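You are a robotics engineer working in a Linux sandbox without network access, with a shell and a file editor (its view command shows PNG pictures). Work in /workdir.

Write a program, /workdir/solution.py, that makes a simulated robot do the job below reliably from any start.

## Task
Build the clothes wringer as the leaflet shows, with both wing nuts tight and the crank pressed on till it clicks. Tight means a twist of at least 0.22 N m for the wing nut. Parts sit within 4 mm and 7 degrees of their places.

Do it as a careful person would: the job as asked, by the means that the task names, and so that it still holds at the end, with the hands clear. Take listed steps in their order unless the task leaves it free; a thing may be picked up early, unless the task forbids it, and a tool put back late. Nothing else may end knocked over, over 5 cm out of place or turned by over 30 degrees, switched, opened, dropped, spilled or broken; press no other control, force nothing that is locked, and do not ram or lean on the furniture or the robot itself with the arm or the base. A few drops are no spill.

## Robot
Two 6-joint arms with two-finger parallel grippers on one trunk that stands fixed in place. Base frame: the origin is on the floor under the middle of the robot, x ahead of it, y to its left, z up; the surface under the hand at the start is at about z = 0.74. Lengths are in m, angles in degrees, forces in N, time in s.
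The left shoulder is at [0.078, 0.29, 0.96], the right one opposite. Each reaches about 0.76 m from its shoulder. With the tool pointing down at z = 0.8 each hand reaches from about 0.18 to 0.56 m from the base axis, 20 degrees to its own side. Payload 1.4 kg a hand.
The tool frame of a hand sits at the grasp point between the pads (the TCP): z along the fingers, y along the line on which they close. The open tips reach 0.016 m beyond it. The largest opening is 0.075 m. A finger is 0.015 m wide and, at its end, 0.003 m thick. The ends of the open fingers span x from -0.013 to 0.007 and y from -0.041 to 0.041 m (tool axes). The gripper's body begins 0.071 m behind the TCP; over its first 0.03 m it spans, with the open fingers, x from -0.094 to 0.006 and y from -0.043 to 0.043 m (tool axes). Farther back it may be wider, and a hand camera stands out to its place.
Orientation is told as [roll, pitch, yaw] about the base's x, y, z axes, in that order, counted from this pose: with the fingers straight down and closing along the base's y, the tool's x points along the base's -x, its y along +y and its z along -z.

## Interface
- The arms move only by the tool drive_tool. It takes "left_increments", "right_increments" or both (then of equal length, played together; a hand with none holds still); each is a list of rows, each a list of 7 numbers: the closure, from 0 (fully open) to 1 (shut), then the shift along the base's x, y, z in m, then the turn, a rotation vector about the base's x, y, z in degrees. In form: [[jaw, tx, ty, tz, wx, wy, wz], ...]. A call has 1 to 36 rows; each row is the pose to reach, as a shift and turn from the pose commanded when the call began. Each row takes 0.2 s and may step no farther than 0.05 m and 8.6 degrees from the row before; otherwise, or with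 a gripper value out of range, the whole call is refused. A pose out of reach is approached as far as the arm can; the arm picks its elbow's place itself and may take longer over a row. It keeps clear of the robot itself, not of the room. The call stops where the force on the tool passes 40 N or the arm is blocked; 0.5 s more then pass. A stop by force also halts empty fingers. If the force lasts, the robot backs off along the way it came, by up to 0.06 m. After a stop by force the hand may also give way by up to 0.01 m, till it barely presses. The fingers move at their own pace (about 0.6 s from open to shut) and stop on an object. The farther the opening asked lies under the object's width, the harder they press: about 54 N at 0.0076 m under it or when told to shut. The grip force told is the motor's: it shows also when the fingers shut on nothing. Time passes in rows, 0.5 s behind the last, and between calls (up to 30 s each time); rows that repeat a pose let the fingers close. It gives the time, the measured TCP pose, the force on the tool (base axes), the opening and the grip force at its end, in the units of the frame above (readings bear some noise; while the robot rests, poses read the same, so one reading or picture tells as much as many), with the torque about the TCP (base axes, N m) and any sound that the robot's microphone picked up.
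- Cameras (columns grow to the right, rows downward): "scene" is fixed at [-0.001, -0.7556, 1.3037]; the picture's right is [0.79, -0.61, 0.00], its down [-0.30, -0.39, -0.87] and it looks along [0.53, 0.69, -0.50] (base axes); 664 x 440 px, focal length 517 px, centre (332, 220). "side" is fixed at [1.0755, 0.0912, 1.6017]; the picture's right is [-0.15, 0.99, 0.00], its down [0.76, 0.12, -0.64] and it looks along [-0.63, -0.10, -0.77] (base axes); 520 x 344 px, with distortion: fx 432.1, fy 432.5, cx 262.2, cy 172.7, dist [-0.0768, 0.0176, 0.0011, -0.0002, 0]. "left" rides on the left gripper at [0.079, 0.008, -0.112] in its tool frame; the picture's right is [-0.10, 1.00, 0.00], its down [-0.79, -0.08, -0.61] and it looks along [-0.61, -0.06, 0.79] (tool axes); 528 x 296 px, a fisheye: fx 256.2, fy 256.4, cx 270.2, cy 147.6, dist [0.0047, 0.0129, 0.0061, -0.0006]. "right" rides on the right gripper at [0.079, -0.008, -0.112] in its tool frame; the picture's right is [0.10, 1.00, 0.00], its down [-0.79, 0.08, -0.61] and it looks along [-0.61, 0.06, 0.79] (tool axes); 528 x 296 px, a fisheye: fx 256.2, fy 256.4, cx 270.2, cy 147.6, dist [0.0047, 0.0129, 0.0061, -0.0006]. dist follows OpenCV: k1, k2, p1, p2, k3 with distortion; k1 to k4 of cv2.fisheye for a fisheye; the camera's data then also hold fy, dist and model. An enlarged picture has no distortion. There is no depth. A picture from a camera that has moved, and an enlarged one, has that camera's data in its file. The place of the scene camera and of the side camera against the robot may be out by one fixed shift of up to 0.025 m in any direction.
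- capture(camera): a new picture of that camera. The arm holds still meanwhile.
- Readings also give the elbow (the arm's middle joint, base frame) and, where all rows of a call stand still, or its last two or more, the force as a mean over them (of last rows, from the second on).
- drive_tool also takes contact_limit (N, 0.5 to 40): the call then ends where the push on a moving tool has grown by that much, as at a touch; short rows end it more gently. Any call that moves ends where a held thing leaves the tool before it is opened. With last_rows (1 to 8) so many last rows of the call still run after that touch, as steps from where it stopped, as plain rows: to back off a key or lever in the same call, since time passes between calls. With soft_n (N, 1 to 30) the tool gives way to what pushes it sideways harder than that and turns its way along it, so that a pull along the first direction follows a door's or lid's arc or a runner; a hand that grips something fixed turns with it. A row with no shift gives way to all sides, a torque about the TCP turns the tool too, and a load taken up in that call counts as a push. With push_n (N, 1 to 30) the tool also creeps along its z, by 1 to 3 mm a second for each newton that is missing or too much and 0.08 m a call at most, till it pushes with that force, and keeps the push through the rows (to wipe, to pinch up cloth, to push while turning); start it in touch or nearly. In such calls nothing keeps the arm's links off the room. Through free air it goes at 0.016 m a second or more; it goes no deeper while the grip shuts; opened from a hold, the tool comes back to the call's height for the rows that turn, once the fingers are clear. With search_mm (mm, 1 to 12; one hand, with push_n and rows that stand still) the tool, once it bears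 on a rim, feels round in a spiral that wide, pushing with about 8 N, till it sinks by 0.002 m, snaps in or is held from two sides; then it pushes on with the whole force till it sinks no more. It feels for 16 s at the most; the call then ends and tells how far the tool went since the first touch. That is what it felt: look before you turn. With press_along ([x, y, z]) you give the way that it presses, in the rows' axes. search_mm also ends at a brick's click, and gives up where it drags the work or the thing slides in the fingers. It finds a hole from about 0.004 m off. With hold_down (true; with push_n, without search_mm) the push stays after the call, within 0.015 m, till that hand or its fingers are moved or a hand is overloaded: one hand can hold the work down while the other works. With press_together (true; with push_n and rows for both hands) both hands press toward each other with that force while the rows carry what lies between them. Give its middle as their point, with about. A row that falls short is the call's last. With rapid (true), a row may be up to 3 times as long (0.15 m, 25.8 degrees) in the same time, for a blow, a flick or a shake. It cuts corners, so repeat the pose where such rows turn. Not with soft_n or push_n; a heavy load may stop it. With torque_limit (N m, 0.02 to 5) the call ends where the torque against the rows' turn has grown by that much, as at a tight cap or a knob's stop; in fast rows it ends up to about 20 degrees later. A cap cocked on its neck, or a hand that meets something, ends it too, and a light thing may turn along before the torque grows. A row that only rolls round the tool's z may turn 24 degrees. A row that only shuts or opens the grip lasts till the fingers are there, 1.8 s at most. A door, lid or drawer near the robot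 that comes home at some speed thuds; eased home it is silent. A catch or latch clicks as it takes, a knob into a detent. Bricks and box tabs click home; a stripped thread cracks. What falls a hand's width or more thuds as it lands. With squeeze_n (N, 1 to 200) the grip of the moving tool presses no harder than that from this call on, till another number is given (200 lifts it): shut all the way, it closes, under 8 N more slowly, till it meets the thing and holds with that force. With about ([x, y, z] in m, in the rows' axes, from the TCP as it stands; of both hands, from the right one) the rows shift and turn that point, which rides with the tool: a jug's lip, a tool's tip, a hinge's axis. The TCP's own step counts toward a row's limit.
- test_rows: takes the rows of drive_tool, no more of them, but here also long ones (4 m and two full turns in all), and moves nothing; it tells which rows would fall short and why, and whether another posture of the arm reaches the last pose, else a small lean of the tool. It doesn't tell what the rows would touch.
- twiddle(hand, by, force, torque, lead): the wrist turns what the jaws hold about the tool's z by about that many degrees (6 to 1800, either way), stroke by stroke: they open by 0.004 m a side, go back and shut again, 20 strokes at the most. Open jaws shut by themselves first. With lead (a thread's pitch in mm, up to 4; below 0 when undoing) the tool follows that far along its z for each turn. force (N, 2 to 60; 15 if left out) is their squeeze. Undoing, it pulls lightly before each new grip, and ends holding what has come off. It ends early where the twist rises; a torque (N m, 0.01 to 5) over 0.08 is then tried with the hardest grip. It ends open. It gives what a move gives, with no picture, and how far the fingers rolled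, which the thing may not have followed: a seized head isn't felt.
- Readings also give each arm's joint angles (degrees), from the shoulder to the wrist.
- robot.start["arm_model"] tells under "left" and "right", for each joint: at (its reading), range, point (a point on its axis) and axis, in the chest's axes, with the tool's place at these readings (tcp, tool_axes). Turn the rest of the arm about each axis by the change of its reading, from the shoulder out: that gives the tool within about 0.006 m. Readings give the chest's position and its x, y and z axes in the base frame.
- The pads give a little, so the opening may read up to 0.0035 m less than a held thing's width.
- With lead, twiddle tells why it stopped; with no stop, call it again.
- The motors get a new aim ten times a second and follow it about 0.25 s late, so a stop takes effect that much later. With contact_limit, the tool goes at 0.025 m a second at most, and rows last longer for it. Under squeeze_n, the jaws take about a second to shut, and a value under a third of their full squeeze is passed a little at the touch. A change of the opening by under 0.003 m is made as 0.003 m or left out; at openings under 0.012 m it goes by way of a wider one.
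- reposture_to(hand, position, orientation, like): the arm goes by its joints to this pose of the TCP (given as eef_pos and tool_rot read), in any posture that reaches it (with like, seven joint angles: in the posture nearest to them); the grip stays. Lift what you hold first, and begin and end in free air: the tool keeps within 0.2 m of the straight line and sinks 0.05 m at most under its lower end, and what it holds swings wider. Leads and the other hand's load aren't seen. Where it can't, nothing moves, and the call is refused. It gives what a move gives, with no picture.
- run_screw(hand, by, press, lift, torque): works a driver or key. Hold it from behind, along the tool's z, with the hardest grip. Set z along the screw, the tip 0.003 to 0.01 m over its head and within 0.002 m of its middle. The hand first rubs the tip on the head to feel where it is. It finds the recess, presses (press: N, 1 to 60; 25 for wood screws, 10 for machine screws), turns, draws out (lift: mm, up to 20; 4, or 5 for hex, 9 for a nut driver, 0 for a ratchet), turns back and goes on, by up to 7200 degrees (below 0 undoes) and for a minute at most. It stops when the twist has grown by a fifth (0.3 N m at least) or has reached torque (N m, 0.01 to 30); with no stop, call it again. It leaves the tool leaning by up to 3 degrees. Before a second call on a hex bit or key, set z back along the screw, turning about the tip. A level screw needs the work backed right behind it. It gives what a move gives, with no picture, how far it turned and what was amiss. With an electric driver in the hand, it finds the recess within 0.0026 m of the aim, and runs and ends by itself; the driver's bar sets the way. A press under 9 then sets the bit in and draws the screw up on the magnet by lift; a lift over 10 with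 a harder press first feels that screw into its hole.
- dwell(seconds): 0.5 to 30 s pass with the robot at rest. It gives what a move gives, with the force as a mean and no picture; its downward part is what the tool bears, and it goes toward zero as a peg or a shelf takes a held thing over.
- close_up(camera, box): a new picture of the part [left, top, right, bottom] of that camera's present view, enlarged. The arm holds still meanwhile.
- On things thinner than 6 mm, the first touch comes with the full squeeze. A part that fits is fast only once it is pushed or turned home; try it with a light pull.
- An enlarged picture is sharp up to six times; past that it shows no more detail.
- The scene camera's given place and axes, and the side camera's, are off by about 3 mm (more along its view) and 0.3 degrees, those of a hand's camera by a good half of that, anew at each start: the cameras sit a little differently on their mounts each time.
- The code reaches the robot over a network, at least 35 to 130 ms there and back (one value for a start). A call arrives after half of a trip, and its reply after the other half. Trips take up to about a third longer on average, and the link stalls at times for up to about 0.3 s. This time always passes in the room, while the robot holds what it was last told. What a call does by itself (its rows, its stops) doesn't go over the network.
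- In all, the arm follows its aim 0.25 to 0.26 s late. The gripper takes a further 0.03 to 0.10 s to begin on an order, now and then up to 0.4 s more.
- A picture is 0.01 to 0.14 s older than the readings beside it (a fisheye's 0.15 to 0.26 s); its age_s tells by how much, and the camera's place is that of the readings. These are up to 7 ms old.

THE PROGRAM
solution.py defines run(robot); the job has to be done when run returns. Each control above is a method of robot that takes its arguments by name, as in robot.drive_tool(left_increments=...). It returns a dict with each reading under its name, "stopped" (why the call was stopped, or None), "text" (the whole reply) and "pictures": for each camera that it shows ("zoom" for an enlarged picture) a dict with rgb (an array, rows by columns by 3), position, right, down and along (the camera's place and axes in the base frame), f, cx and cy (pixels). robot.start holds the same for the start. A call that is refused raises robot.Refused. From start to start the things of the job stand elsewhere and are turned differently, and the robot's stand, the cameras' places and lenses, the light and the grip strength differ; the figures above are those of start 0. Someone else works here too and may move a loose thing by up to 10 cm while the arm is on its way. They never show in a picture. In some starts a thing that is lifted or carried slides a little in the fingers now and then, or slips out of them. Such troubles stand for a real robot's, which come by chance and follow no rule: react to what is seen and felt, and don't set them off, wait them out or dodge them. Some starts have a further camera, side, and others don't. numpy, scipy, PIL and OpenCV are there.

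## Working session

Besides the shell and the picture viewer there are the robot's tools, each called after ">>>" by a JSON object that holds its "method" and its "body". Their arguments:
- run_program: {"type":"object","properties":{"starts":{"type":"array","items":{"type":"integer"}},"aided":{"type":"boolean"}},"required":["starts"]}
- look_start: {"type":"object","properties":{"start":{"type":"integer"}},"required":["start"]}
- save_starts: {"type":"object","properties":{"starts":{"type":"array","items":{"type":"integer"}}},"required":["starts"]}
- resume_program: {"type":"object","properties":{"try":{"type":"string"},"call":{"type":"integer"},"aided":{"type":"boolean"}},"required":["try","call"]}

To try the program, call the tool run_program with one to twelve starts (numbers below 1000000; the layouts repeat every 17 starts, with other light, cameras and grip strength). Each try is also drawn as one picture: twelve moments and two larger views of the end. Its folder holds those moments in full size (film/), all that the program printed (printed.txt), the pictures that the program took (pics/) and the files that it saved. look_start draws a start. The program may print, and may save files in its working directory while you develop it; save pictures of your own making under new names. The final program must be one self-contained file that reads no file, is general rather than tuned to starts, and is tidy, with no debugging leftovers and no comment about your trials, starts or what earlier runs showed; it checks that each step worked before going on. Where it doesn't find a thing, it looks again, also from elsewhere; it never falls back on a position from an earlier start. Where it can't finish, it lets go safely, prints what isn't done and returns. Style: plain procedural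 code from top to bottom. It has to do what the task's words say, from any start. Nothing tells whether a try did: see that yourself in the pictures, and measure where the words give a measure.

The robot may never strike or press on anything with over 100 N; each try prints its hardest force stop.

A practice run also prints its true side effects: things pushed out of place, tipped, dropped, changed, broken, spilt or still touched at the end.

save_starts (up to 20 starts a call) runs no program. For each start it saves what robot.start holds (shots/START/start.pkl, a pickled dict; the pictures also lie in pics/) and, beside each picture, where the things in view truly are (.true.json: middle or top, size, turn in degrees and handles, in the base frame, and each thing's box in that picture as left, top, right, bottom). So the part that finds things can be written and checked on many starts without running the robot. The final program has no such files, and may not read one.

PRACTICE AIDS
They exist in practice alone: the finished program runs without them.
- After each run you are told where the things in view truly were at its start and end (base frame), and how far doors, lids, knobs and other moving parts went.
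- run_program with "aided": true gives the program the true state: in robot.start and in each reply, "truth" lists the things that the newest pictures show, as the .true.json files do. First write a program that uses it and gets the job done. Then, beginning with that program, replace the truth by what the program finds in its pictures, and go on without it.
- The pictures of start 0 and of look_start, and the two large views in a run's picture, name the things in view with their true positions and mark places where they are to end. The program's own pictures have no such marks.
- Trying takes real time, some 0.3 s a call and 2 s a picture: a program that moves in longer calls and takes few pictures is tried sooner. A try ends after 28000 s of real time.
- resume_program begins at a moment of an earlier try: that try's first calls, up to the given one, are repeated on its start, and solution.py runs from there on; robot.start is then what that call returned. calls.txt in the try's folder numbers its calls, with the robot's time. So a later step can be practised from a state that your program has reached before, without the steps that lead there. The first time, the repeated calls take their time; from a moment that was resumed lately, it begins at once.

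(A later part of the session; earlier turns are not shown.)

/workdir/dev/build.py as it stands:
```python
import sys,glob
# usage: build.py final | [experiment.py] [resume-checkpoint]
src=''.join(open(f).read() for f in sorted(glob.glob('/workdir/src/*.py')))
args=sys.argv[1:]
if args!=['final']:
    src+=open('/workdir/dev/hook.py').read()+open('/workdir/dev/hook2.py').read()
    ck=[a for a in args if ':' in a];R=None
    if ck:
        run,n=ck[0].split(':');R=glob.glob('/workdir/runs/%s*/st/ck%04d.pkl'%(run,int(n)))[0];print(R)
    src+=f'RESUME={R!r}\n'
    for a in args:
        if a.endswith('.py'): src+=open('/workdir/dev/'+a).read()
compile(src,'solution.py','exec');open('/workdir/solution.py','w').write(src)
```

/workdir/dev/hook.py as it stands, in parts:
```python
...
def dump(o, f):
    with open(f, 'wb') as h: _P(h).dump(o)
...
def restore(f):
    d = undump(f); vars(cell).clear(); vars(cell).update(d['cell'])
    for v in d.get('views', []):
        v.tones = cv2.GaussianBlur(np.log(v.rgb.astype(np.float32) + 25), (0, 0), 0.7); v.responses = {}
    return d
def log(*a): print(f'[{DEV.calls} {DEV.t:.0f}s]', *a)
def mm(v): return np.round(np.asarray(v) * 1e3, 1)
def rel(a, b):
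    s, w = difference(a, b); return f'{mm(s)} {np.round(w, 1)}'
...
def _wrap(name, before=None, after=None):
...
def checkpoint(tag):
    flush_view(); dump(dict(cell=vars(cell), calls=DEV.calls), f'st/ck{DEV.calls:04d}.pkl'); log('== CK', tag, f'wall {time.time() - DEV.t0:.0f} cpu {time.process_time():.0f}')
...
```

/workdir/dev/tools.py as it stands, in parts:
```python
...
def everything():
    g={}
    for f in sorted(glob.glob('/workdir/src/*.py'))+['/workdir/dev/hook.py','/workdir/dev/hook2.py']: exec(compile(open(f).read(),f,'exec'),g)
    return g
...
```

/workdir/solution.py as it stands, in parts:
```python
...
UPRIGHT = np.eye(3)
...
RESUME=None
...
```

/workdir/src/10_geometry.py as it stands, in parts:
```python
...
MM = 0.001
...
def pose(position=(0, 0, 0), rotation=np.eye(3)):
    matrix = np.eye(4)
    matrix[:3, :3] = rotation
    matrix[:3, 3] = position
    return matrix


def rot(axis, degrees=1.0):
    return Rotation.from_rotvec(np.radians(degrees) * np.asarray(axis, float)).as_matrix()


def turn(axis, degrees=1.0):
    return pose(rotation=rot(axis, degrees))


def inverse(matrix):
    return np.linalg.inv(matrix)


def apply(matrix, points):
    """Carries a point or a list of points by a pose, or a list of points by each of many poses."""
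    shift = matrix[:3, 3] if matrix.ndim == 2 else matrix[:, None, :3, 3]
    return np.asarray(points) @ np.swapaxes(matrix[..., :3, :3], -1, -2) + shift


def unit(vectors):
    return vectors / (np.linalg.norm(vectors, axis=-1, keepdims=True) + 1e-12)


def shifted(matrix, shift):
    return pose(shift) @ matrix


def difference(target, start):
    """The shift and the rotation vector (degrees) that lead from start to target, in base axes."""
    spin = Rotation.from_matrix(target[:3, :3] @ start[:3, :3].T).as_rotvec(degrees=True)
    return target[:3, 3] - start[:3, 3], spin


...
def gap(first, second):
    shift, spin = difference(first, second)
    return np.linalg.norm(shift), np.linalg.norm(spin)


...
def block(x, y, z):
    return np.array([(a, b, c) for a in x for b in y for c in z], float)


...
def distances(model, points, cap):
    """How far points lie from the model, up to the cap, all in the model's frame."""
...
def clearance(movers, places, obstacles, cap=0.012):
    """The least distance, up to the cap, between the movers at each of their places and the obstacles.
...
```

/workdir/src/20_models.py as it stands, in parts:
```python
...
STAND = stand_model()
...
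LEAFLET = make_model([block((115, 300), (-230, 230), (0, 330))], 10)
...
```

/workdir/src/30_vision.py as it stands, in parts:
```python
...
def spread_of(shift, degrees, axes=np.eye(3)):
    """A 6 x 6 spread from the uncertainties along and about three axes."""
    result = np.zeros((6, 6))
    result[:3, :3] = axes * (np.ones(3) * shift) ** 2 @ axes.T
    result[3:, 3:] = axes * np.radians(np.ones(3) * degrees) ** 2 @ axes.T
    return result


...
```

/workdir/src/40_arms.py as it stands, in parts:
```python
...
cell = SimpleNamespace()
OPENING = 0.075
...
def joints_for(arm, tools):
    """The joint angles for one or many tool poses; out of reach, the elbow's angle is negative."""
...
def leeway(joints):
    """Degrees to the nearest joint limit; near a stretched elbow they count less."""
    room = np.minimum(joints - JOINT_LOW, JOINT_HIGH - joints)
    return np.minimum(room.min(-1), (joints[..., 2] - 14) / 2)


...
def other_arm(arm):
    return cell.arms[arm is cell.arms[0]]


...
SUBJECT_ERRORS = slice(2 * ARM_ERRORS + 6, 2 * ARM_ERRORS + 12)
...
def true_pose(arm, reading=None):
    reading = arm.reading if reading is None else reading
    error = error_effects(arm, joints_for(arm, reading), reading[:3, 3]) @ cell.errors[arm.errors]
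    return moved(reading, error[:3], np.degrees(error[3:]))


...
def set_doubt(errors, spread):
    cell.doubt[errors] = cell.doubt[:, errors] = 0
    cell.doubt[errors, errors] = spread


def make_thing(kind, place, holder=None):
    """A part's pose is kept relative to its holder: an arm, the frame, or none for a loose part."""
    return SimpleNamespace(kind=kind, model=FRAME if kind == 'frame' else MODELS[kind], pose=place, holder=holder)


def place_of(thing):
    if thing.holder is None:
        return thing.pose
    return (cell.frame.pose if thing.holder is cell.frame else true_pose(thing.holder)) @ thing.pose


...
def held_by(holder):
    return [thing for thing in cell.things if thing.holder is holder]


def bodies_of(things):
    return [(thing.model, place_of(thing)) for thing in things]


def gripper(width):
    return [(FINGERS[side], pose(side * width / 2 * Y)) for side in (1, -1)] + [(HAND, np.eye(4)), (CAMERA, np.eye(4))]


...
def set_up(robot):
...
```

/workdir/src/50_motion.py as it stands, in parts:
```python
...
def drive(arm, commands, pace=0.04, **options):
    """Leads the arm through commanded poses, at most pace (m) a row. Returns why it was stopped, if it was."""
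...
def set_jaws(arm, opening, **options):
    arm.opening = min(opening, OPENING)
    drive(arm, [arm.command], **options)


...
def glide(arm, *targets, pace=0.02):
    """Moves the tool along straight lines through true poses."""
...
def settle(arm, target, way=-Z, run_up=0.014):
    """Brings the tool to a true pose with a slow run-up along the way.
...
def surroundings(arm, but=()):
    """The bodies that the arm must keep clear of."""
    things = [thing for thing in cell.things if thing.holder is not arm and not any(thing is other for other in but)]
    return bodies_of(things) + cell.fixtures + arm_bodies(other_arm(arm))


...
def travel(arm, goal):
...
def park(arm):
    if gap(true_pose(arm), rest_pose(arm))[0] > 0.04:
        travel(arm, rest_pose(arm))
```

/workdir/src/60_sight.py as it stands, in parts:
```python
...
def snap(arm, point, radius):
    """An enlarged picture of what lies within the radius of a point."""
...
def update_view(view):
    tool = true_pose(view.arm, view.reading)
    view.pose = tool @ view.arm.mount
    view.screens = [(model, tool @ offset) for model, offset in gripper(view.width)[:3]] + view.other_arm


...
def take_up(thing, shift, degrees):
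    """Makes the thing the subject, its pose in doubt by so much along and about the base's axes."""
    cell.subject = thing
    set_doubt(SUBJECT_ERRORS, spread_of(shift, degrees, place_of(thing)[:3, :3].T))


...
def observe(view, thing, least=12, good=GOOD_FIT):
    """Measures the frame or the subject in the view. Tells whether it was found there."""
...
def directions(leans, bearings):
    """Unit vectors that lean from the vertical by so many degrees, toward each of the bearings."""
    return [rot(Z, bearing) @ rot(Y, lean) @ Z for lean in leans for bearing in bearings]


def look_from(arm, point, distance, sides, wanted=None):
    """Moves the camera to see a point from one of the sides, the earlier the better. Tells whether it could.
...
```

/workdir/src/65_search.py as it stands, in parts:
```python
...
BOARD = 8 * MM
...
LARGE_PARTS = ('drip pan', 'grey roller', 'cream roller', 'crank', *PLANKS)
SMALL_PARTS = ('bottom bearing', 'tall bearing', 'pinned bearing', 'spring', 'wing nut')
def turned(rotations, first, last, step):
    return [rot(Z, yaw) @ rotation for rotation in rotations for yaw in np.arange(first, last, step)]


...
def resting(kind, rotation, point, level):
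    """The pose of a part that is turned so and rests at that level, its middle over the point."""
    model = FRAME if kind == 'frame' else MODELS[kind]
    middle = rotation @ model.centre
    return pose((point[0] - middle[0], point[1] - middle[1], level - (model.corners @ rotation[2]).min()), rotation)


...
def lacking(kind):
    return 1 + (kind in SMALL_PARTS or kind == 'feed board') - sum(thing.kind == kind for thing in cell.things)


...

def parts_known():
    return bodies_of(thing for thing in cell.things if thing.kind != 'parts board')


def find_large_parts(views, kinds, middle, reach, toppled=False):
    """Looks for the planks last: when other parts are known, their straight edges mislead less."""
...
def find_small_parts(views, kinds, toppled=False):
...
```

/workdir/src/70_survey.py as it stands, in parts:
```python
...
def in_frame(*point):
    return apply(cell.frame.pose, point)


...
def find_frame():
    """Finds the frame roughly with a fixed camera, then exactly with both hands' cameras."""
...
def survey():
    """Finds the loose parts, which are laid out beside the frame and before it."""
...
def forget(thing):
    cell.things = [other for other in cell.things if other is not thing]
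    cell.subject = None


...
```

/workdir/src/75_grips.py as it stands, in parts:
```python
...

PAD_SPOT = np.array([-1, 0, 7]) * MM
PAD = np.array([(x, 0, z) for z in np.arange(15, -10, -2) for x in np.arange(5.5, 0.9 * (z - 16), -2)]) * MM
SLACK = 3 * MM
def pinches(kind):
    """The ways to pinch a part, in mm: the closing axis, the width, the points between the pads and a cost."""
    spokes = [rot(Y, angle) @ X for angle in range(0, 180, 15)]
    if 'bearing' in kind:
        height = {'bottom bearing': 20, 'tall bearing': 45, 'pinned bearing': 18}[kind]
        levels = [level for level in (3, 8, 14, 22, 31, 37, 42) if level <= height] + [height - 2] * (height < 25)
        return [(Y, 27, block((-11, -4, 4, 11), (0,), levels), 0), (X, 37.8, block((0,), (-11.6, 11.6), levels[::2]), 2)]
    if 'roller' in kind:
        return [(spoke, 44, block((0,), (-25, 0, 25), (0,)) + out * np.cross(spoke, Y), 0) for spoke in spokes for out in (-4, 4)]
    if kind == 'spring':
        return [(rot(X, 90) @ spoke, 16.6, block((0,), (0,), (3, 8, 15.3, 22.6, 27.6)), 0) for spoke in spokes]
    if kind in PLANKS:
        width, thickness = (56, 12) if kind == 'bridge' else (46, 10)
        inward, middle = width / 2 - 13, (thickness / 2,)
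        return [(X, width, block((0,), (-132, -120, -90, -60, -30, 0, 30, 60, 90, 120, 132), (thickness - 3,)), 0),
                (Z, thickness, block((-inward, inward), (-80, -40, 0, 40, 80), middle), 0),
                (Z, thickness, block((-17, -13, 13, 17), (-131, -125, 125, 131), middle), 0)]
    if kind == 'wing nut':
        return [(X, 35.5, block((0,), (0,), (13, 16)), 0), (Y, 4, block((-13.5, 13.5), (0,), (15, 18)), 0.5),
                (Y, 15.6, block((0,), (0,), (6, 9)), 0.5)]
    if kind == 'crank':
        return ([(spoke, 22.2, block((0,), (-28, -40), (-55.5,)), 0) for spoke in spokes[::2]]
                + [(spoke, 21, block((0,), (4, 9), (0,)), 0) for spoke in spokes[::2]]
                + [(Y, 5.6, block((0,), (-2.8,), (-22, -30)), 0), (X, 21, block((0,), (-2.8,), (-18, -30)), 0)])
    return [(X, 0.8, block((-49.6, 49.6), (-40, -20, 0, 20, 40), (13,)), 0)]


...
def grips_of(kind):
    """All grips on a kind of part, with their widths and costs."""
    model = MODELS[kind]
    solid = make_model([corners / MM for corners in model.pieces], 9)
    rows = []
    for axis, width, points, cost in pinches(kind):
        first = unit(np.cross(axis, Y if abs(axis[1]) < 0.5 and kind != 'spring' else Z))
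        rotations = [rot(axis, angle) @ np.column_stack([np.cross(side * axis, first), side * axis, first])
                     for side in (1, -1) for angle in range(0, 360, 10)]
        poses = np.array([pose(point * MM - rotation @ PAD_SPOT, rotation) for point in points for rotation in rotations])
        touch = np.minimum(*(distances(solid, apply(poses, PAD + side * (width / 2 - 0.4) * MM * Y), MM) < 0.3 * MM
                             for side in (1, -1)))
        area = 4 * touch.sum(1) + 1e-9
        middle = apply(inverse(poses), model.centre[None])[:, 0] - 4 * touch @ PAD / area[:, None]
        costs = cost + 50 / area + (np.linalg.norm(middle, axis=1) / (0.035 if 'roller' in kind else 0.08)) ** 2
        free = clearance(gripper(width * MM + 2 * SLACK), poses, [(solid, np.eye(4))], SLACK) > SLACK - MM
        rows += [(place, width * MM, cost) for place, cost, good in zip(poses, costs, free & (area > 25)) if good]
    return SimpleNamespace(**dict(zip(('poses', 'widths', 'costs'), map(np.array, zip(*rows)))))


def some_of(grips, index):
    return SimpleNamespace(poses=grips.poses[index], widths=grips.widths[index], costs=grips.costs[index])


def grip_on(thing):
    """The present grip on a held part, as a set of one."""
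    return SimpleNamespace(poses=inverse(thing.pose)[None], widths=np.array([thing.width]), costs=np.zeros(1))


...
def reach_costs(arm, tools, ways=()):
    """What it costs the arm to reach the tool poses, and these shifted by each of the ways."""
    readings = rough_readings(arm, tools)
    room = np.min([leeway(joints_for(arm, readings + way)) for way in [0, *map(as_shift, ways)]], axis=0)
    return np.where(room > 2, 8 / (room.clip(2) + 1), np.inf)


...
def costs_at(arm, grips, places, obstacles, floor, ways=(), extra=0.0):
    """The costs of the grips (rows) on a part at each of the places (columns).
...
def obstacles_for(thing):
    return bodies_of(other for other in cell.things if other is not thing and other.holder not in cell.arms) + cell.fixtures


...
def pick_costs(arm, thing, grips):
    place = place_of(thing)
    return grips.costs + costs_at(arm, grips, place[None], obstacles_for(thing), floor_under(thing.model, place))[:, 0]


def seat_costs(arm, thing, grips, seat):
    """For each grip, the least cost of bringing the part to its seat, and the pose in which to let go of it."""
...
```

```bash
cd /workdir && cat > src/80_seats.py <<'E'


# ---------------------------------------------------------------- where the parts belong, in the frame's axes

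def make_seat(kind, point, mouth, heights, cost=0.0, rotation=UPRIGHT, way=-Z, sites=((0, 0, 0),), aim=(1.2, 0.5)):
    """A part's place, given in mm. Coming along the way, the part meets its guides at the mouth's distance from there.

    It may be let go at the heights, each mm of which has a cost. The sites are the points of the part that
    have to be brought within the aim, across and along the rollers.
    """
    place = pose(np.array(point) * MM, rotation)
    releases = [(shifted(place, -height * MM * way), cost * height, height * MM) for height in heights]
    return SimpleNamespace(kind=kind, place=place, mouth=mouth * MM, way=way, releases=releases,
                           sites=np.array(sites) * MM, aim=np.array(aim) * MM, part=None)


def pan_seat():
    seat = make_seat('drip pan', (0, 0, 10), 4, (1,), sites=((-50, 0, 0),), aim=(1.5, 1.5))
    edge = pose((-50 * MM, 0, 11 * MM))
    seat.releases += [(edge @ turn(Y, -lean) @ inverse(edge) @ seat.releases[0][0], lean / 15, MM) for lean in (10, 20, 30)]
    return seat


def leaflet_seats():
    """The seats in the order of the leaflet's steps."""
    ends = (126, -126)
    holes = [(0, y, 0) for y in ends]
    return [
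        pan_seat(),
        *(make_seat('bottom bearing', (0, y, 67), 117, range(20, 100, 10), 0.05) for y in ends),
        make_seat('grey roller', (0, 0, 86.3), 110, (1, 6, 12), 0.15, sites=holes, aim=(3, 1.5)),
        *(make_seat('tall bearing', (0, y, 87), 97, range(1, 72, 10), 0.05) for y in ends),
        make_seat('cream roller', (0, 0, 131.3), 65, (1, 6, 12, 18), 0.15, sites=holes, aim=(3, 1.5)),
        *(make_seat('pinned bearing', (0, y, 132), 52, (14, 20, 26, 32, 38), 0.05) for y in ends),
        *(make_seat('spring', (0, y, 150), 14, (2, 5, 8, 10), 0.2, aim=(1, 1)) for y in ends),
        make_seat('bridge', (0, 0, 184), 22, (1, 5, 9), 0.2, sites=((-20.7, 126, 0), (20.7, -126, 0)), aim=(0.7, 0.7)),
        *(make_seat('wing nut', (-20.7 * np.sign(y), y, 196), 10, (9,), aim=(0.6, 0.6)) for y in ends),
        *(make_seat('feed board', (x, 0, 96), 15, (1, 4, 7, 9), 0.2, sites=holes, aim=(1, 1)) for x in (56.5, -56.5)),
        make_seat('crank', (0, -171, 86.3), 18, (0,), way=Y, sites=((0, 18, 0),), aim=(0.7, 0.7)),
    ]
E
cat > dev/t11.py <<'E'
import sys;sys.path.insert(0,'/workdir/dev')
from tools import *
g=everything();globals().update(g)
restore('runs/010_start7/survey.pkl');cell.errors[:]=0;cell.table=.74
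def say(arm,T):
    z=T[:3,2];j=joints_for(arm,T);return f'tilt{np.degrees(np.arccos(-z[2])):.0f} yaw{np.degrees(np.arctan2(z[1],z[0])):.0f} lee{leeway(j):.0f}'
L=[(.605,.06),(.605,-.04),(.555,-.09),(.555,.11),(.455,.11),(.455,-.04)]
seats=leaflet_seats();out={}
for fx,fy in L:
    cell.frame.pose=pose((fx,fy,.74));cell.things=[cell.frame,make_thing('parts board',pose((fx-.166,fy,.74)))];cell.fixtures=[(STAND,np.eye(4)),(LEAFLET,cell.frame.pose)]
    for n,seat in enumerate(seats):
        th=make_thing(seat.kind,seat.place,cell.frame);G=grips_of(seat.kind);t=time.time();R=[]
        for arm in cell.arms:
            c,o=seat_costs(arm,th,G,seat);c=c+G.costs;i=c.argmin();R.append((c[i],arm.name[0],f'w{G.widths[i]*1e3:.0f} h{o[i][2]*1e3:.0f} '+say(arm,o[i][0]@G.poses[i]),int((c<c[i]+2).sum())))
        r=min(R);out.setdefault(n,[]).append(f'{r[0]:.1f}{r[1]} {r[2]} n{r[3]} {time.time()-t:.0f}s');cell.things.append(th)
for n,v in out.items():
    if n not in(2,5,8): print(seats[n].kind[:6],' | '.join(v))
E
python3 dev/t11.py
```

```text
drip p 3.4l w1 h1 tilt20 yaw-90 lee9 n18 0s | 3.6r w1 h1 tilt20 yaw90 lee7 n16 0s | 3.0r w1 h1 tilt22 yaw64 lee8 n32 0s | 2.9l w1 h1 tilt22 yaw-64 lee10 n34 0s | 2.3l w1 h1 tilt10 yaw0 lee23 n30 0s | 2.5r w1 h1 tilt10 yaw0 lee13 n26 0s
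bottom 2.1l w27 h20 tilt70 yaw0 lee43 n90 0s | 2.1l w27 h20 tilt70 yaw0 lee39 n110 0s | 2.1l w27 h20 tilt70 yaw0 lee41 n104 0s | 2.2l w27 h20 tilt70 yaw-0 lee34 n90 0s | 2.4l w27 h20 tilt70 yaw-0 lee14 n74 0s | 2.2l w27 h20 tilt70 yaw0 lee33 n90 0s
grey r 1.4l w44 h1 tilt75 yaw-10 lee21 n1200 0s | 1.3r w44 h1 tilt75 yaw-10 lee30 n1128 0s | 1.3r w44 h1 tilt61 yaw-12 lee38 n1128 0s | 1.4l w44 h1 tilt60 yaw0 lee42 n1176 0s | 1.4l w44 h1 tilt45 yaw0 lee48 n1080 0s | 1.3r w44 h1 tilt61 yaw-12 lee32 n936 0s
tall b 1.2l w27 h1 tilt70 yaw0 lee43 n474 0s | 1.2l w27 h1 tilt80 yaw0 lee35 n462 0s | 1.2l w27 h1 tilt80 yaw-0 lee34 n474 1s | 1.2l w27 h1 tilt70 yaw-0 lee40 n430 0s | 1.4l w27 h1 tilt70 yaw-0 lee17 n534 1s | 1.2l w27 h1 tilt70 yaw-0 lee35 n474 1s
cream  2.0l w44 h1 tilt45 yaw0 lee23 n1632 1s | 2.1r w44 h1 tilt45 yaw0 lee20 n1584 1s | 1.6r w44 h1 tilt31 yaw19 lee28 n1536 1s | 1.6l w44 h1 tilt31 yaw-19 lee29 n1536 1s | 1.4l w44 h1 tilt18 yaw-34 lee34 n1496 1s | 1.5r w44 h1 tilt18 yaw34 lee27 n1488 1s
pinned 2.2l w27 h20 tilt80 yaw0 lee36 n208 0s | 2.1l w27 h20 tilt80 yaw-0 lee40 n202 0s | 2.1l w27 h20 tilt80 yaw-0 lee42 n192 0s | 2.2l w27 h20 tilt70 yaw-0 lee44 n256 0s | 2.3l w27 h20 tilt60 yaw-0 lee30 n268 0s | 2.2l w27 h20 tilt70 yaw-0 lee38 n282 0s
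spring 2.5l w17 h2 tilt50 yaw-0 lee32 n1344 2s | 2.6l w17 h2 tilt60 yaw-0 lee32 n1344 2s | 2.6l w17 h2 tilt50 yaw-0 lee28 n1248 2s | 2.5l w17 h2 tilt50 yaw-0 lee41 n1488 2s | 2.5l w17 h2 tilt50 yaw-0 lee39 n1728 2s | 2.5l w17 h2 tilt50 yaw-0 lee44 n1632 2s
spring 2.6r w17 h2 tilt60 yaw0 lee30 n1392 2s | 2.5r w17 h2 tilt50 yaw-0 lee31 n1296 2s | 2.5r w17 h2 tilt50 yaw-0 lee40 n1488 2s | 2.6r w17 h2 tilt60 yaw0 lee32 n1248 2s | 2.5r w17 h2 tilt50 yaw-0 lee37 n1536 2s | 2.4r w17 h2 tilt50 yaw-0 lee44 n1584 2s
bridge 1.3r w12 h1 tilt90 yaw20 lee28 n216 0s | 1.3l w12 h1 tilt90 yaw-20 lee28 n224 0s | 1.3l w12 h1 tilt90 yaw-20 lee28 n206 0s | 1.3r w12 h1 tilt90 yaw20 lee28 n198 0s | 1.3r w12 h1 tilt90 yaw10 lee27 n196 0s | 1.3l w12 h1 tilt90 yaw-0 lee22 n188 0s
wing n 1.9l w4 h9 tilt50 yaw-0 lee29 n34 0s | 2.0l w4 h9 tilt50 yaw-0 lee21 n38 0s | 2.0l w4 h9 tilt50 yaw-0 lee24 n62 0s | 1.9l w4 h9 tilt50 yaw-0 lee38 n44 0s | 1.8l w4 h9 tilt30 yaw0 lee40 n98 0s | 1.9l w4 h9 tilt50 yaw-0 lee41 n108 0s
wing n 2.2r w16 h9 tilt80 yaw-0 lee35 n22 0s | 2.1r w4 h9 tilt50 yaw-0 lee20 n26 0s | 1.9r w4 h9 tilt50 yaw-0 lee31 n36 0s | 2.2r w16 h9 tilt80 yaw0 lee37 n38 0s | 1.9r w36 h9 tilt60 yaw90 lee27 n78 0s | 1.9r w4 h9 tilt50 yaw-0 lee42 n108 0s
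feed b 8.1r w10 h9 tilt90 yaw70 lee13 n22 1s | 8.1l w10 h9 tilt90 yaw-70 lee13 n30 1s | 7.9l w10 h9 tilt90 yaw-70 lee21 n30 1s | 7.9r w10 h9 tilt90 yaw70 lee23 n28 0s | 8.4r w10 h9 tilt90 yaw90 lee6 n24 0s | 8.7l w10 h9 tilt90 yaw-70 lee6 n10 0s
feed b 1.3r w10 h1 tilt90 yaw-0 lee25 n190 0s | 1.3l w10 h1 tilt90 yaw-0 lee22 n186 0s | 1.3l w10 h1 tilt90 yaw-0 lee24 n162 0s | 1.3r w10 h1 tilt90 yaw10 lee22 n166 0s | 1.5r w10 h1 tilt90 yaw-0 lee13 n92 0s | 1.8l w10 h1 tilt90 yaw-0 lee13 n38 0s
crank 1.4r w22 h0 tilt41 yaw49 lee24 n28 0s | 1.4r w22 h0 tilt41 yaw49 lee26 n28 0s | 1.4r w22 h0 tilt41 yaw49 lee33 n40 0s | 1.4r w21 h0 tilt50 yaw90 lee17 n74 0s | 1.2r w21 h0 tilt50 yaw90 lee35 n69 0s | 1.3r w22 h0 tilt40 yaw90 lee33 n66 0s
```

```bash
cd /workdir && cat >> src/75_grips.py <<'E'


def likely(costs, count):
    """The indices of up to so many of the cheaper entries, varied but with the very cheapest."""
    order = np.argsort(costs)
    order = order[costs[order] < min(costs.min() + 3, 1e3)]
    return order[np.unique((np.linspace(0, 1, count) ** 1.5 * (len(order) - 1)).astype(int))] if len(order) else order


def stages(thing):
    """The poses in which a small part can be set down on the parts board, where it has most room."""
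    boards = [other for other in cell.things if other.kind == 'parts board']
    if thing.kind not in SMALL_PARTS or not boards:
        return np.zeros((0, 4, 4))
    spots = apply(boards[0].pose, block((-0.033, -0.015, 0.005, 0.03), np.arange(-0.135, 0.14, 0.015), (BOARD,)))
    room = np.min([distances(model, apply(inverse(place), spots + 0.01 * Z), 0.09) for model, place in parts_known(but=thing)], axis=0)
    rests = turned([UPRIGHT] + (thing.kind == 'wing nut') * [rot(X, 90)], 0, 360, 30)
    places = []
    while room.max() > 0.028 and len(places) < 4 * len(rests):
        spot = spots[room.argmax()]
        places += [resting(thing.kind, rest, spot, cell.table + BOARD) for rest in rests]
        room[np.linalg.norm(spots - spot, axis=1) < 0.05] = 0
    return np.array(places).reshape(-1, 4, 4)


def meeting_places(thing):
    """The poses in free air in which a part can go from one hand to the other."""
    rolls = range(0, 360, 45) if thing.kind == 'crank' or thing.kind in SMALL_PARTS else (0, 45, -45)
    places = np.array([pose(point, rotation) @ pose(-thing.model.centre)
                       for point in block((0.3, 0.38), (-0.1, 0, 0.1), (cell.table + 0.15, cell.table + 0.27))
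                       for rotation in turned([rot(Y, roll) for roll in rolls], 0, 360, 30)])
    return places[clearance([(thing.model, np.eye(4))], places, obstacles_for(thing), 0.04) > 0.035]


def onward_costs(thing, seat):
    """For each arm, what each grip on the part costs from when it is taken until the part is in its seat."""
    grips = grips_of(thing.kind)
    return {arm.name: grips.costs + seat_costs(arm, thing, grips, seat)[0] for arm in cell.arms}


def ways_by_stage(arm, thing, grips, onward):
    """For each grip, the least cost of setting the part down and taking it anew, and where to do so."""
    places, obstacles, floor = stages(thing), obstacles_for(thing), cell.table + BOARD
    after = np.full(len(places), np.inf)
    for taker in cell.arms if len(places) else ():
        index = likely(onward[taker.name], 150)
        costs = costs_at(taker, some_of(grips_of(thing.kind), index), places, obstacles, floor)
        after = np.vstack([after, costs + onward[taker.name][index, None]]).min(0)
    if not (after < np.inf).any():
        return np.full(len(grips.poses), np.inf), None
    costs = costs_at(arm, grips, places, obstacles, floor, extra=after + 2.5)
    return costs.min(1), places[costs.argmin(1)]


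def ways_by_hand(arm, thing, grips, onward):
    """For each grip, the least cost of passing the part to the other hand, where to do so and that hand's grip."""
    taker, places, obstacles = other_arm(arm), meeting_places(thing), obstacles_for(thing)
    index = likely(onward[taker.name], 60)
    if not len(index):
        return np.full(len(grips.poses), np.inf), None, None
    takes = some_of(grips_of(thing.kind), index)
    given = costs_at(arm, grips, places, obstacles, cell.table + 0.02, extra=5 * (places[:, 2, 3] - cell.table))
    taken = costs_at(taker, takes, places, obstacles, cell.table + 0.02) + onward[taker.name][index, None]
    costs, choices = [], []
    for grip, width, give in zip(grips.poses, grips.widths, given):
        room = clearance(gripper(takes.widths.max() + 0.016), takes.poses, [(model, grip @ offset) for model, offset in gripper(width + 0.012)], 0.03)
        total = give + taken + np.where(room > 4 * MM, 0.03 / room.clip(MM), np.inf)[:, None]
        costs.append(total.min() + (1 if thing.kind in LARGE_PARTS else 5))
        choices.append(np.unravel_index(total.argmin(), total.shape))
    return np.array(costs), places[[k for _, k in choices]], [some_of(takes, [j]) for j, _ in choices]


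def choose_pick(things, seat):
    """The part, the arm and the grip with which the seat is filled at the least cost."""
    options = []
    for thing in things:
        grips, onward = grips_of(thing.kind), onward_costs(thing, seat)
        for arm in cell.arms:
            picks = pick_costs(arm, thing, grips) + thing.shunned[arm.name]
            total = picks + onward[arm.name] - grips.costs
            index = likely(picks, 150)
            if len(index) and total.min() > picks.min() + 6:
                total[index] = np.minimum(total[index], picks[index] + ways_by_stage(arm, thing, some_of(grips, index), onward)[0])
            index = likely(picks, 30)
            if len(index) and total.min() > picks.min() + (5 if thing.kind in LARGE_PARTS else 14):
                total[index] = np.minimum(total[index], picks[index] + ways_by_hand(arm, thing, some_of(grips, index), onward)[0])
            total = np.minimum(total, picks + 100)
            options.append((total.min(), thing, arm, total.argmin()))
    cost, thing, arm, index = min(options, key=lambda option: option[0])
    if cost == np.inf:
        raise RuntimeError(f'no grip on the {seat.kind} is in reach')
    thing.shunned[arm.name] += 1.5 * (np.linalg.norm(grips.poses[:, :3, 2] - grips.poses[index, :3, 2], axis=1) < 0.3)
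    return thing, arm, some_of(grips, [index])
E
cat > src/85_handling.py <<'E'


# ---------------------------------------------------------------- taking and passing on

def middle_of(thing):
    return apply(place_of(thing), thing.model.centre)


def lose(thing, why):
    """Gives up on a part's pose, to look for the part anew."""
    cell.last_seen = middle_of(thing)
    forget(thing)
    raise RuntimeError(f'the {thing.kind} {why}')


def look_at_grip(arm, thing):
    """Looks at the part where the fingers are, or are going. Tells whether it is there."""
    ahead = apply(true_pose(arm), 0.02 * Z)
    if thing.kind in SMALL_PARTS:
        return observe(snap(arm, middle_of(thing), 0.05), thing)
    return observe(snap(arm, ahead, 0.08 if thing.kind == 'crank' else 0.2), thing)


def widest_slack(arm, thing, grip):
    """How far the jaws can stand off the part at a grip without touching anything."""
    tool = (place_of(thing) @ grip.poses[0])[None]
    for slack in (9 * MM, 7 * MM, 5 * MM):
        width = min(OPENING, grip.widths[0] + 2 * slack)
        if clearance(gripper(width), tool, surroundings(arm))[0] > 2.5 * MM:
            return slack
    return SLACK + 0.5 * MM


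def take(arm, thing, grip):
    """Brings the open hand to a grip on a part, looking at the part on the way, and shuts it."""
    def tool(back):
        return place_of(thing) @ grip.poses[0] @ pose(-back * Z)

    width = grip.widths[0]
    set_jaws(arm, width + 2 * widest_slack(arm, thing, grip))
    reachable = [back for back in (0.075, 0.06, 0.045) if reach_costs(arm, tool(back)[None])[0] < np.inf]
    travel(arm, tool(max(reachable, default=0.045)))
    if thing.holder in cell.arms:
        take_up(thing, 1.5 * MM, 1)
    else:
        take_up(thing, 4 * MM, 3 if thing.kind in SMALL_PARTS else (0.5, 0.5, 1.5))
    if not look_at_grip(arm, thing):
        lose(thing, 'is not where it was')
    glide(arm, tool(0.028), pace=0.012)
    if not look_at_grip(arm, thing):
        lose(thing, 'has gone from where it was')
    glide(arm, tool(0), pace=0.007)
    if gap(true_pose(arm), tool(0))[0] > 1.5 * MM:
        glide(arm, tool(0), pace=0.007)
    shift, spin = difference(inverse(tool(0)) @ true_pose(arm), np.eye(4))
    set_jaws(arm, 0)
    if not width - 4.5 * MM < arm.width < width + 3 * MM:
        let_go(arm, width)
        lose(thing, 'was missed by the fingers')
    thing.holder, thing.width = arm, width
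    thing.pose = inverse(grip.poses[0] @ pose(shift * (1, 0, 1), rot(spin * Y)))


def let_go(arm, width, slack=SLACK + MM):
    """Opens the jaws a little and draws the hand back."""
    set_jaws(arm, width + 2 * slack)
    tool = true_pose(arm)
    for way in (-tool[:3, 2], unit(Z - tool[:3, 2]), Z):
        if reach_costs(arm, shifted(tool, 0.035 * way)[None])[0] < np.inf:
            return glide(arm, shifted(tool, 0.035 * way), pace=0.012)


def check_hold(arm, thing):
    """Makes sure that the part is in the hand, and measures how it sits there."""
    if thing.width > 3 * MM and arm.width < max(thing.width - 5 * MM, 0.6 * MM):
        lose(thing, 'has slipped out of the fingers')
    cell.subject = thing
    set_doubt(SUBJECT_ERRORS, spread_of((1.5 * MM, 0.5 * MM, 1.5 * MM), (1, 3, 1), thing.pose[:3, :3].T))
    if not look_at_grip(arm, thing):
        lose(thing, 'is not seen in the hand')


def pick_up(arm, thing, grip):
    park(other_arm(arm))
    take(arm, thing, grip)
    glide(arm, shifted(true_pose(arm), 0.04 * Z), pace=0.012)
    check_hold(arm, thing)


def set_down(arm, thing, place):
    park(other_arm(arm))
    tool = place @ inverse(thing.pose)
    travel(arm, shifted(tool, 0.02 * Z))
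    check_hold(arm, thing)
    glide(arm, shifted(place @ inverse(thing.pose), 0.5 * MM * Z), pace=0.005)
    thing.pose, thing.holder = place, None
    let_go(arm, thing.width, widest_slack(arm, thing, SimpleNamespace(poses=[inverse(place) @ tool], widths=[thing.width])))


def pass_on(arm, thing, place, grip):
    taker, width = other_arm(arm), thing.width
    park(taker)
    travel(arm, place @ inverse(thing.pose))
    check_hold(arm, thing)
    take(taker, thing, grip)
    let_go(arm, width, 6 * MM)
    park(arm)
    check_hold(taker, thing)


def carry_on(thing, seat):
    """Takes a held part one step nearer to its seat: into it, to the other hand, or down for a better grip."""
    arm, grip = thing.holder, grip_on(thing)
    (direct,), (release,) = seat_costs(arm, thing, grip, seat)
    if direct > 6:
        onward = onward_costs(thing, seat)
        (staged,), stage = ways_by_stage(arm, thing, grip, onward)
        (passed,), meeting, takes = ways_by_hand(arm, thing, grip, onward)
        if passed < min(direct - 2, staged):
            return pass_on(arm, thing, meeting[0], takes[0])
        if staged < direct - 2:
            return set_down(arm, thing, stage[0])
    if direct == np.inf:
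        raise RuntimeError(f'the {thing.kind} is held in a way that leads nowhere')
    return insert(arm, thing, seat, inverse(cell.frame.pose) @ release[0], release[2])
E
cat > src/90_fitting.py <<'E'


# ---------------------------------------------------------------- fitting parts into their seats

def site_points(seat, level):
    """The seat's sites with the part at that distance from its place."""
    return apply(cell.frame.pose, apply(seat.place, seat.sites) - level * seat.way)


def post_watcher(arm, point):
    """Brings the other hand's camera to see a point from the side, for what the arm's own camera can't tell."""
    watcher = other_arm(arm)
    own = unit(apply(true_pose(arm), arm.mount[:3, 3]) - point)
    sides = directions((55, 70, 40), range(0, 360, 15))
    sides.sort(key=lambda side: round(2 * abs(side @ own)))
    wanted = point + block((-0.016, 0.016), (-0.013, 0.013), (0.002, 0.012))
    return any(look_from(watcher, point, distance, sides, wanted) for distance in (0.24, 0.3))


def measure(arm, thing, seat, level, watched):
    """Looks at the frame and the part at the seat's sites. Tells whether the part was seen."""
    points = site_points(seat, level)
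    seen = False
    for camera, point, radius in [(arm, points.mean(0), 0.055 + np.ptp(points[:, 1]))] + [(other_arm(arm), point, 0.06) for point in watched]:
        view = snap(camera, point, radius)
        observe(view, cell.frame, least=25)
        seen |= observe(view, thing)
    return seen


def offsets(thing, seat, wanted):
    """How far the part's sites lie from where a pose wants them, in the frame's axes."""
    symmetry = inverse(wanted) @ shifted(cell.frame.pose @ seat.place, 0 * Z)
    sites = apply(pose(rotation=symmetry[:3, :3]), seat.sites)
    return (apply(place_of(thing), sites) - apply(wanted, sites)) @ cell.frame.pose[:3, :3]


def insert(arm, thing, seat, release, height):
    """Lines the held part up before its seat, eases it in as far as the release and lets go."""
    def part_at(level):
        return cell.frame.pose @ shifted(release, (height - level) * seat.way)

    def tool_at_level(level):
        return part_at(level) @ inverse(thing.pose)

    def level_now():
        return height - offsets(thing, seat, part_at(height)).mean(0) @ seat.way

    park(other_arm(arm))
    hover = seat.mouth + 4 * MM
    way = cell.frame.pose[:3, :3] @ seat.way
    travel(arm, tool_at_level(hover + 0.014))
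    check_hold(arm, thing)
    points = site_points(seat, hover)
    point = min(points, key=lambda point: np.linalg.norm(point - other_arm(arm).foot))
    watched = [point] * post_watcher(arm, point)
    measure(arm, thing, seat, hover + 0.014, watched)
    for _ in range(6):
        settle(arm, tool_at_level(hover), way)
        measure(arm, thing, seat, hover, watched)
        misses = offsets(thing, seat, part_at(hover))
        if (np.abs(np.delete(misses, np.abs(seat.way).argmax(), axis=1)) < seat.aim).all():
            break
    entered = max(height, seat.mouth - 0.01)
    drive(arm, [shifted(arm.command, (level_now() - entered) * way)] * 3, 0.002)
    if level_now() > entered + 4 * MM:
        drive(arm, [arm.command] * 3, push_n=6, search_mm=4, press_along=way.tolist())
        arm.command = arm.reading
    measure(arm, thing, seat, entered, watched)
    glide(arm, tool_at_level(height), pace=0.006)
    thing.pose, thing.holder = shifted(release, height * seat.way), cell.frame
    seat.part = thing
    let_go(arm, thing.width)
    take_up(thing, 2 * MM, 2)
    measure(arm, thing, seat, 0, watched)


def fill(seat):
    while seat.part is None:
        held = [thing for arm in cell.arms for thing in held_by(arm)]
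        if held:
            carry_on(held[0], seat)
        else:
            thing, arm, grip = choose_pick([thing for thing in held_by(None) if thing.kind == seat.kind], seat)
            pick_up(arm, thing, grip)
E
python3 - <<'E'
s=open('/workdir/src/65_search.py').read()
s=s.replace("def parts_known():\n    return bodies_of(thing for thing in cell.things if thing.kind != 'parts board')","def parts_known(but=None):\n    return bodies_of(thing for thing in cell.things if thing.kind != 'parts board' and thing is not but)")
open('/workdir/src/65_search.py','w').write(s)
s=open('/workdir/src/40_arms.py').read()
s=s.replace("pose=place, holder=holder)","pose=place, holder=holder,\n                           shunned={arm.name: 0.0 for arm in cell.arms})")
open('/workdir/src/40_arms.py','w').write(s)
E
cat > dev/hook2.py <<'E'
def say(T):
    z=T[:3,2];return f'tilt{np.degrees(np.arccos(-z[2])):.0f} yaw{np.degrees(np.arctan2(z[1],z[0])):.0f}'
def inF(T): return mm(apply(inverse(cell.frame.pose),T if T.shape==(3,) else T[:3,3]))
def more_hooks():
    _wrap('take',lambda arm,thing,grip:log('TAKE',arm.name[0],thing.kind,inF(middle_of(thing)),f'w{grip.widths[0]*1e3:.0f}',say(place_of(thing)@grip.poses[0]),mm(apply(grip.poses[0],PAD_SPOT))),
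          lambda r,arm,thing,grip:log(' took',f'{arm.width*1e3:.1f}',rel(inverse(thing.pose),grip.poses[0])))
    _wrap('set_down',lambda arm,thing,place:log('SETDOWN',inF(place),say(place@inverse(thing.pose))))
    _wrap('pass_on',lambda arm,thing,place,grip:log('PASS',mm(place[:3,3]),difference(place,np.eye(4))[1],say(place@inverse(thing.pose))))
    _wrap('insert',lambda arm,thing,seat,release,height:log('INSERT',arm.name[0],thing.kind,mm(seat.place[:3,3]),f'h{height*1e3:.0f}',say(cell.frame.pose@release@inverse(thing.pose))),
          lambda r,arm,thing,seat,*a:log(' ended at',mm(thing.pose[:3,3]),difference(thing.pose,np.eye(4))[1]))
    _wrap('measure',None,lambda r,arm,thing,seat,level,*a:log(' measured',r,f'level {level*1e3:.0f}',inF(place_of(thing)),difference(place_of(thing),cell.frame.pose)[1],'F',arm.force))
    _wrap('survey',None,lambda r:(log('survey lacks',[k for k in SMALL_PARTS+LARGE_PARTS+('parts board',) if lacking(k)]),checkpoint('survey')))
    _wrap('fill',None,lambda r,seat:checkpoint(seat.kind))
E
cat > dev/x4.py <<'E'
def experiment(robot):
    if not RESUME:
        set_up(robot);find_frame();cell.seats=leaflet_seats();survey()
    for seat in cell.seats[:UPTO]: fill(seat)
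UPTO=3
E
cat > dev/t12.py <<'E'
import sys;sys.path.insert(0,'/workdir/dev')
from tools import *
g=everything();globals().update(g)
s=sys.argv[1];f=f'/tmp/det{s}.pkl'
if not os.path.exists(f):
    V=restore(f'runs/010_start{s}/survey.pkl')['views']
    for v in V: update_view(v)
    find_large_parts([V[k] for k in (1,4,2,5)],['parts board'],in_frame(-.165,0,0),.06)
    for k,side in((0,1),(3,-1)): find_large_parts(V[k:k+2],LARGE_PARTS,in_frame(-.07,.32*side,0),.17)
    find_small_parts([V[k] for k in (1,4,2,5)],SMALL_PARTS);dump(dict(cell=vars(cell)),f)
restore(f);print('lacks',[k for k in SMALL_PARTS+LARGE_PARTS if lacking(k)])
for seat in leaflet_seats():
    t=time.time();th,arm,grip=choose_pick([t for t in held_by(None) if t.kind==seat.kind],seat);txt=f'{seat.kind[:8]} {arm.name[0]} w{grip.widths[0]*1e3:.0f} {say(th.pose@grip.poses[0])} p{pick_costs(arm,th,grip)[0]:.1f} '
    for k in range(3):
        th.holder,th.pose,th.width=arm,inverse(grip.poses[0]),grip.widths[0]
        (d,),(rel_,)=seat_costs(arm,th,grip_on(th),seat)
        if d>6:
            on=onward_costs(th,seat);(st,),S=ways_by_stage(arm,th,grip_on(th),on);(pa,),M,K=ways_by_hand(arm,th,grip_on(th),on)
            if pa<min(d-2,st): txt+=f'PASS({pa:.1f}) ';arm,grip=other_arm(arm),K[0];continue
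            if st<d-2:
                txt+=f'STAGE({st:.1f}) ';th.holder,th.pose=None,S[0];th.shunned={'left':0,'right':0};th,arm,grip=choose_pick([th],seat);continue
        txt+=f'-> {arm.name[0]} w{th.width*1e3:.0f} {d:.1f} h{rel_[2]*1e3:.0f} {say(rel_[0]@inverse(th.pose))}';break
    th.holder,th.pose=cell.frame,seat.place;print(txt,f'{time.time()-t:.0f}s')
E
python3 dev/t12.py 6 > /tmp/a.txt 2>&1 & python3 dev/t12.py 2; wait; cat /tmp/a.txt
```

```text
lacks ['feed board']
drip pan l w1 tilt0 yaw-67 p3.4 -> l w1 7.6 h1 tilt10 yaw-1 0s
bottom b l w27 tilt40 yaw32 p1.4 -> l w27 3.9 h50 tilt40 yaw-1 1s
bottom b r w27 tilt43 yaw86 p1.2 -> r w27 3.7 h40 tilt40 yaw-1 1s
grey rol l w44 tilt10 yaw-1 p1.4 -> l w44 1.4 h1 tilt75 yaw9 2s
tall bea l w27 tilt60 yaw-1 p1.3 -> l w27 1.0 h1 tilt60 yaw-1 2s
tall bea r w27 tilt60 yaw94 p1.5 -> r w27 1.0 h1 tilt60 yaw-1 1s
cream ro l w44 tilt20 yaw-1 p1.4 -> l w44 1.8 h1 tilt48 yaw-28 2s
pinned b l w27 tilt50 yaw-109 p1.2 -> l w27 2.2 h20 tilt50 yaw-1 1s
pinned b r w27 tilt50 yaw-0 p1.5 -> r w27 2.3 h20 tilt50 yaw-1 1s
spring l w17 tilt50 yaw1 p1.2 -> l w17 2.2 h2 tilt50 yaw-1 5s
spring r w17 tilt46 yaw34 p1.3 -> r w17 2.3 h2 tilt50 yaw-1 2s
bridge r w56 tilt40 yaw-2 p1.3 PASS(6.2) -> l w12 1.3 h1 tilt90 yaw19 2s
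wing nut r w36 tilt28 yaw-82 p4.8 PASS(15.8) -> l w16 1.9 h9 tilt30 yaw-1 1s
wing nut l w36 tilt30 yaw47 p3.6 PASS(18.1) -> r w4 1.5 h9 tilt50 yaw-1 0s
feed boa r w46 tilt51 yaw-1 p1.2 PASS(13.2) -> l w10 5.4 h9 tilt90 yaw-61 2s
lacks ['feed board']
drip pan l w1 tilt11 yaw-177 p1.8 PASS(7.5) -> r w1 2.4 h1 tilt10 yaw1 1s
bottom b l w27 tilt50 yaw20 p1.4 -> l w27 3.4 h40 tilt50 yaw1 1s
bottom b r w27 tilt20 yaw17 p1.7 -> r w27 3.8 h50 tilt20 yaw1 1s
grey rol l w44 tilt18 yaw-123 p1.4 -> l w44 1.4 h1 tilt75 yaw-10 2s
tall bea l w27 tilt60 yaw1 p1.4 -> l w27 1.0 h1 tilt60 yaw1 2s
tall bea r w27 tilt41 yaw1 p1.6 -> r w27 1.0 h1 tilt40 yaw1 1s
cream ro l w44 tilt20 yaw1 p1.3 -> l w44 1.8 h1 tilt48 yaw-27 2s
pinned b l w27 tilt50 yaw-86 p1.2 -> l w27 2.1 h20 tilt50 yaw1 1s
pinned b r w27 tilt19 yaw-1 p1.3 -> r w27 2.1 h20 tilt20 yaw1 1s
spring l w17 tilt49 yaw-75 p1.2 -> l w17 2.2 h2 tilt50 yaw1 5s
spring r w17 tilt21 yaw-4 p1.5 -> r w17 2.3 h2 tilt80 yaw1 2s
bridge r w56 tilt50 yaw1 p1.5 -> r w56 1.4 h1 tilt50 yaw91 0s
wing nut l w4 tilt50 yaw-89 p1.9 -> l w4 0.9 h9 tilt50 yaw1 0s
Traceback (most recent call last):
  File "/workdir/dev/t12.py", line 13, in <module>
    t=time.time();th,arm,grip=choose_pick([t for t in held_by(None) if t.kind==seat.kind],seat);txt=f'{seat.kind[:8]} {arm.name[0]} w{grip.widths[0]*1e3:.0f} {say(th.pose@grip.poses[0])} p{pick_costs(arm,th,grip)[0]:.1f} '
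                              ~~~~~~~~~~~^^^^^^^^^^^^^^^^^^^^^^^^^^^^^^^^^^^^^^^^^^^^^^^^^^^^^^
  File "/workdir/src/75_grips.py", line 243, in choose_pick
    raise RuntimeError(f'no grip on the {seat.kind} is in reach')
RuntimeError: no grip on the wing nut is in reachTraceback (most recent call last):
  File "/workdir/dev/t12.py", line 13, in <module>
    t=time.time();th,arm,grip=choose_pick([t for t in held_by(None) if t.kind==seat.kind],seat);txt=f'{seat.kind[:8]} {arm.name[0]} w{grip.widths[0]*1e3:.0f} {say(th.pose@grip.poses[0])} p{pick_costs(arm,th,grip)[0]:.1f} '
                              ~~~~~~~~~~~^^^^^^^^^^^^^^^^^^^^^^^^^^^^^^^^^^^^^^^^^^^^^^^^^^^^^^
  File "/workdir/src/75_grips.py", line 241, in choose_pick
    cost, thing, arm, index = min(options, key=lambda option: option[0])
                              ~~~^^^^^^^^^^^^^^^^^^^^^^^^^^^^^^^^^^^^^^^
ValueError: min() iterable argument is empty
```

```bash
cd /workdir && python3 - <<'E'
s=open('/workdir/src/75_grips.py').read()
s=s.replace("poses = np.array([pose(point * MM - rotation @ PAD_SPOT, rotation) for point in points for rotation in rotations])","""spots = [PAD_SPOT] + (kind in ('wing nut', 'spring')) * [TIP_SPOT]
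        poses = np.array([pose(point * MM - rotation @ spot, rotation) for spot in spots for point in points for rotation in rotations])""")
s=s.replace("PAD_SPOT = np.array([-1, 0, 7]) * MM","PAD_SPOT, TIP_SPOT = np.array([(-1, 0, 7), (1.5, 0, 11.5)]) * MM")
s=s.replace("block((0,), (0,), (3, 8, 15.3, 22.6, 27.6))","block((0,), (0,), (4, 10, 20.6, 26.6))")
open('/workdir/src/75_grips.py','w').write(s)
E
python3 dev/t12.py 6 2>&1 | grep -E "nut|spring" > /tmp/a.txt & python3 dev/t12.py 2 2>&1 | grep -E "nut|spring"; wait; cat /tmp/a.txt; python3 dev/build.py x4.py
```

```text
spring l w17 tilt50 yaw1 p1.3 -> l w17 2.3 h2 tilt50 yaw-1 7s
spring r w17 tilt46 yaw34 p1.2 -> r w17 2.3 h2 tilt50 yaw-1 3s
wing nut r w36 tilt52 yaw97 p2.9 STAGE(6.6) -> l w4 1.0 h9 tilt50 yaw-1 2s
wing nut l w36 tilt30 yaw-132 p4.0 STAGE(10.3) -> r w4 1.1 h9 tilt50 yaw-1 1s
spring l w17 tilt39 yaw-91 p1.2 -> l w17 2.3 h2 tilt40 yaw1 6s
spring r w17 tilt21 yaw-4 p1.7 -> r w17 2.3 h2 tilt80 yaw1 3s
wing nut l w4 tilt50 yaw-89 p1.9 -> l w4 0.9 h9 tilt50 yaw1 0s
RuntimeError: no grip on the wing nut is in reach
```

>>> {"method": "run_program", "body": {"starts": [0]}}

```text
start 0: the program ran to its end; ended at 256 s after 91 calls; force stops 0; side effects: none; picture: runs/011_start0/film.png
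truly, at the start (base frame, m): wringer frame middle [0.555, 0.01, 0.843], turned -90.0 degrees; drip pan middle [0.555, -0.227, 0.759], turned 0.0 degrees; bottom bearing middle [0.428, 0.01, 0.758], turned 2.0 degrees; tall bearing middle [0.423, 0.156, 0.77], turned -90.0 degrees; pinned bearing middle [0.423, 0.098, 0.764], turned -90.0 degrees; coil spring middle [0.357, 0.084, 0.763], turned -55.0 degrees; feed board middle [0.495, 0.385, 0.761], turned 0.0 degrees; bottom bearing middle [0.334, 0.04, 0.758], turned -77.0 degrees; tall bearing middle [0.401, -0.138, 0.77], turned -56.0 degrees; pinned bearing middle [0.423, -0.078, 0.764], turned -90.0 degrees; coil spring middle [0.321, -0.039, 0.755], turned 87.0 degrees; feed board middle [0.495, -0.418, 0.761], turned 0.0 degrees; grey roller middle [0.493, 0.226, 0.77], turned -90.0 degrees; cream roller middle [0.495, 0.306, 0.77], turned -90.0 degrees; red bridge middle [0.537, -0.35, 0.762], turned -1.0 degrees; wing nut middle [0.36, 0.151, 0.756], turned -177.0 degrees
truly, at the end (base frame, m): wringer frame middle [0.555, 0.01, 0.843], turned -90.0 degrees; drip pan middle [0.555, -0.227, 0.759], turned 0.0 degrees; bottom bearing middle [0.428, 0.01, 0.758], turned 2.0 degrees; tall bearing middle [0.423, 0.156, 0.77], turned -90.0 degrees; pinned bearing middle [0.423, 0.098, 0.764], turned -90.0 degrees; coil spring middle [0.357, 0.084, 0.763], turned -55.0 degrees; feed board middle [0.495, 0.385, 0.761], turned 0.0 degrees; bottom bearing middle [0.334, 0.04, 0.758], turned -77.0 degrees; tall bearing middle [0.401, -0.138, 0.77], turned -56.0 degrees; pinned bearing middle [0.423, -0.078, 0.764], turned -90.0 degrees; coil spring middle [0.321, -0.039, 0.755], turned 87.0 degrees; feed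 board middle [0.495, -0.418, 0.761], turned 0.0 degrees; grey roller middle [0.493, 0.226, 0.77], turned -90.0 degrees; cream roller middle [0.495, 0.306, 0.77], turned -90.0 degrees; red bridge middle [0.537, -0.35, 0.762], turned -1.0 degrees; wing nut middle [0.36, 0.151, 0.756], turned -177.0 degrees
```

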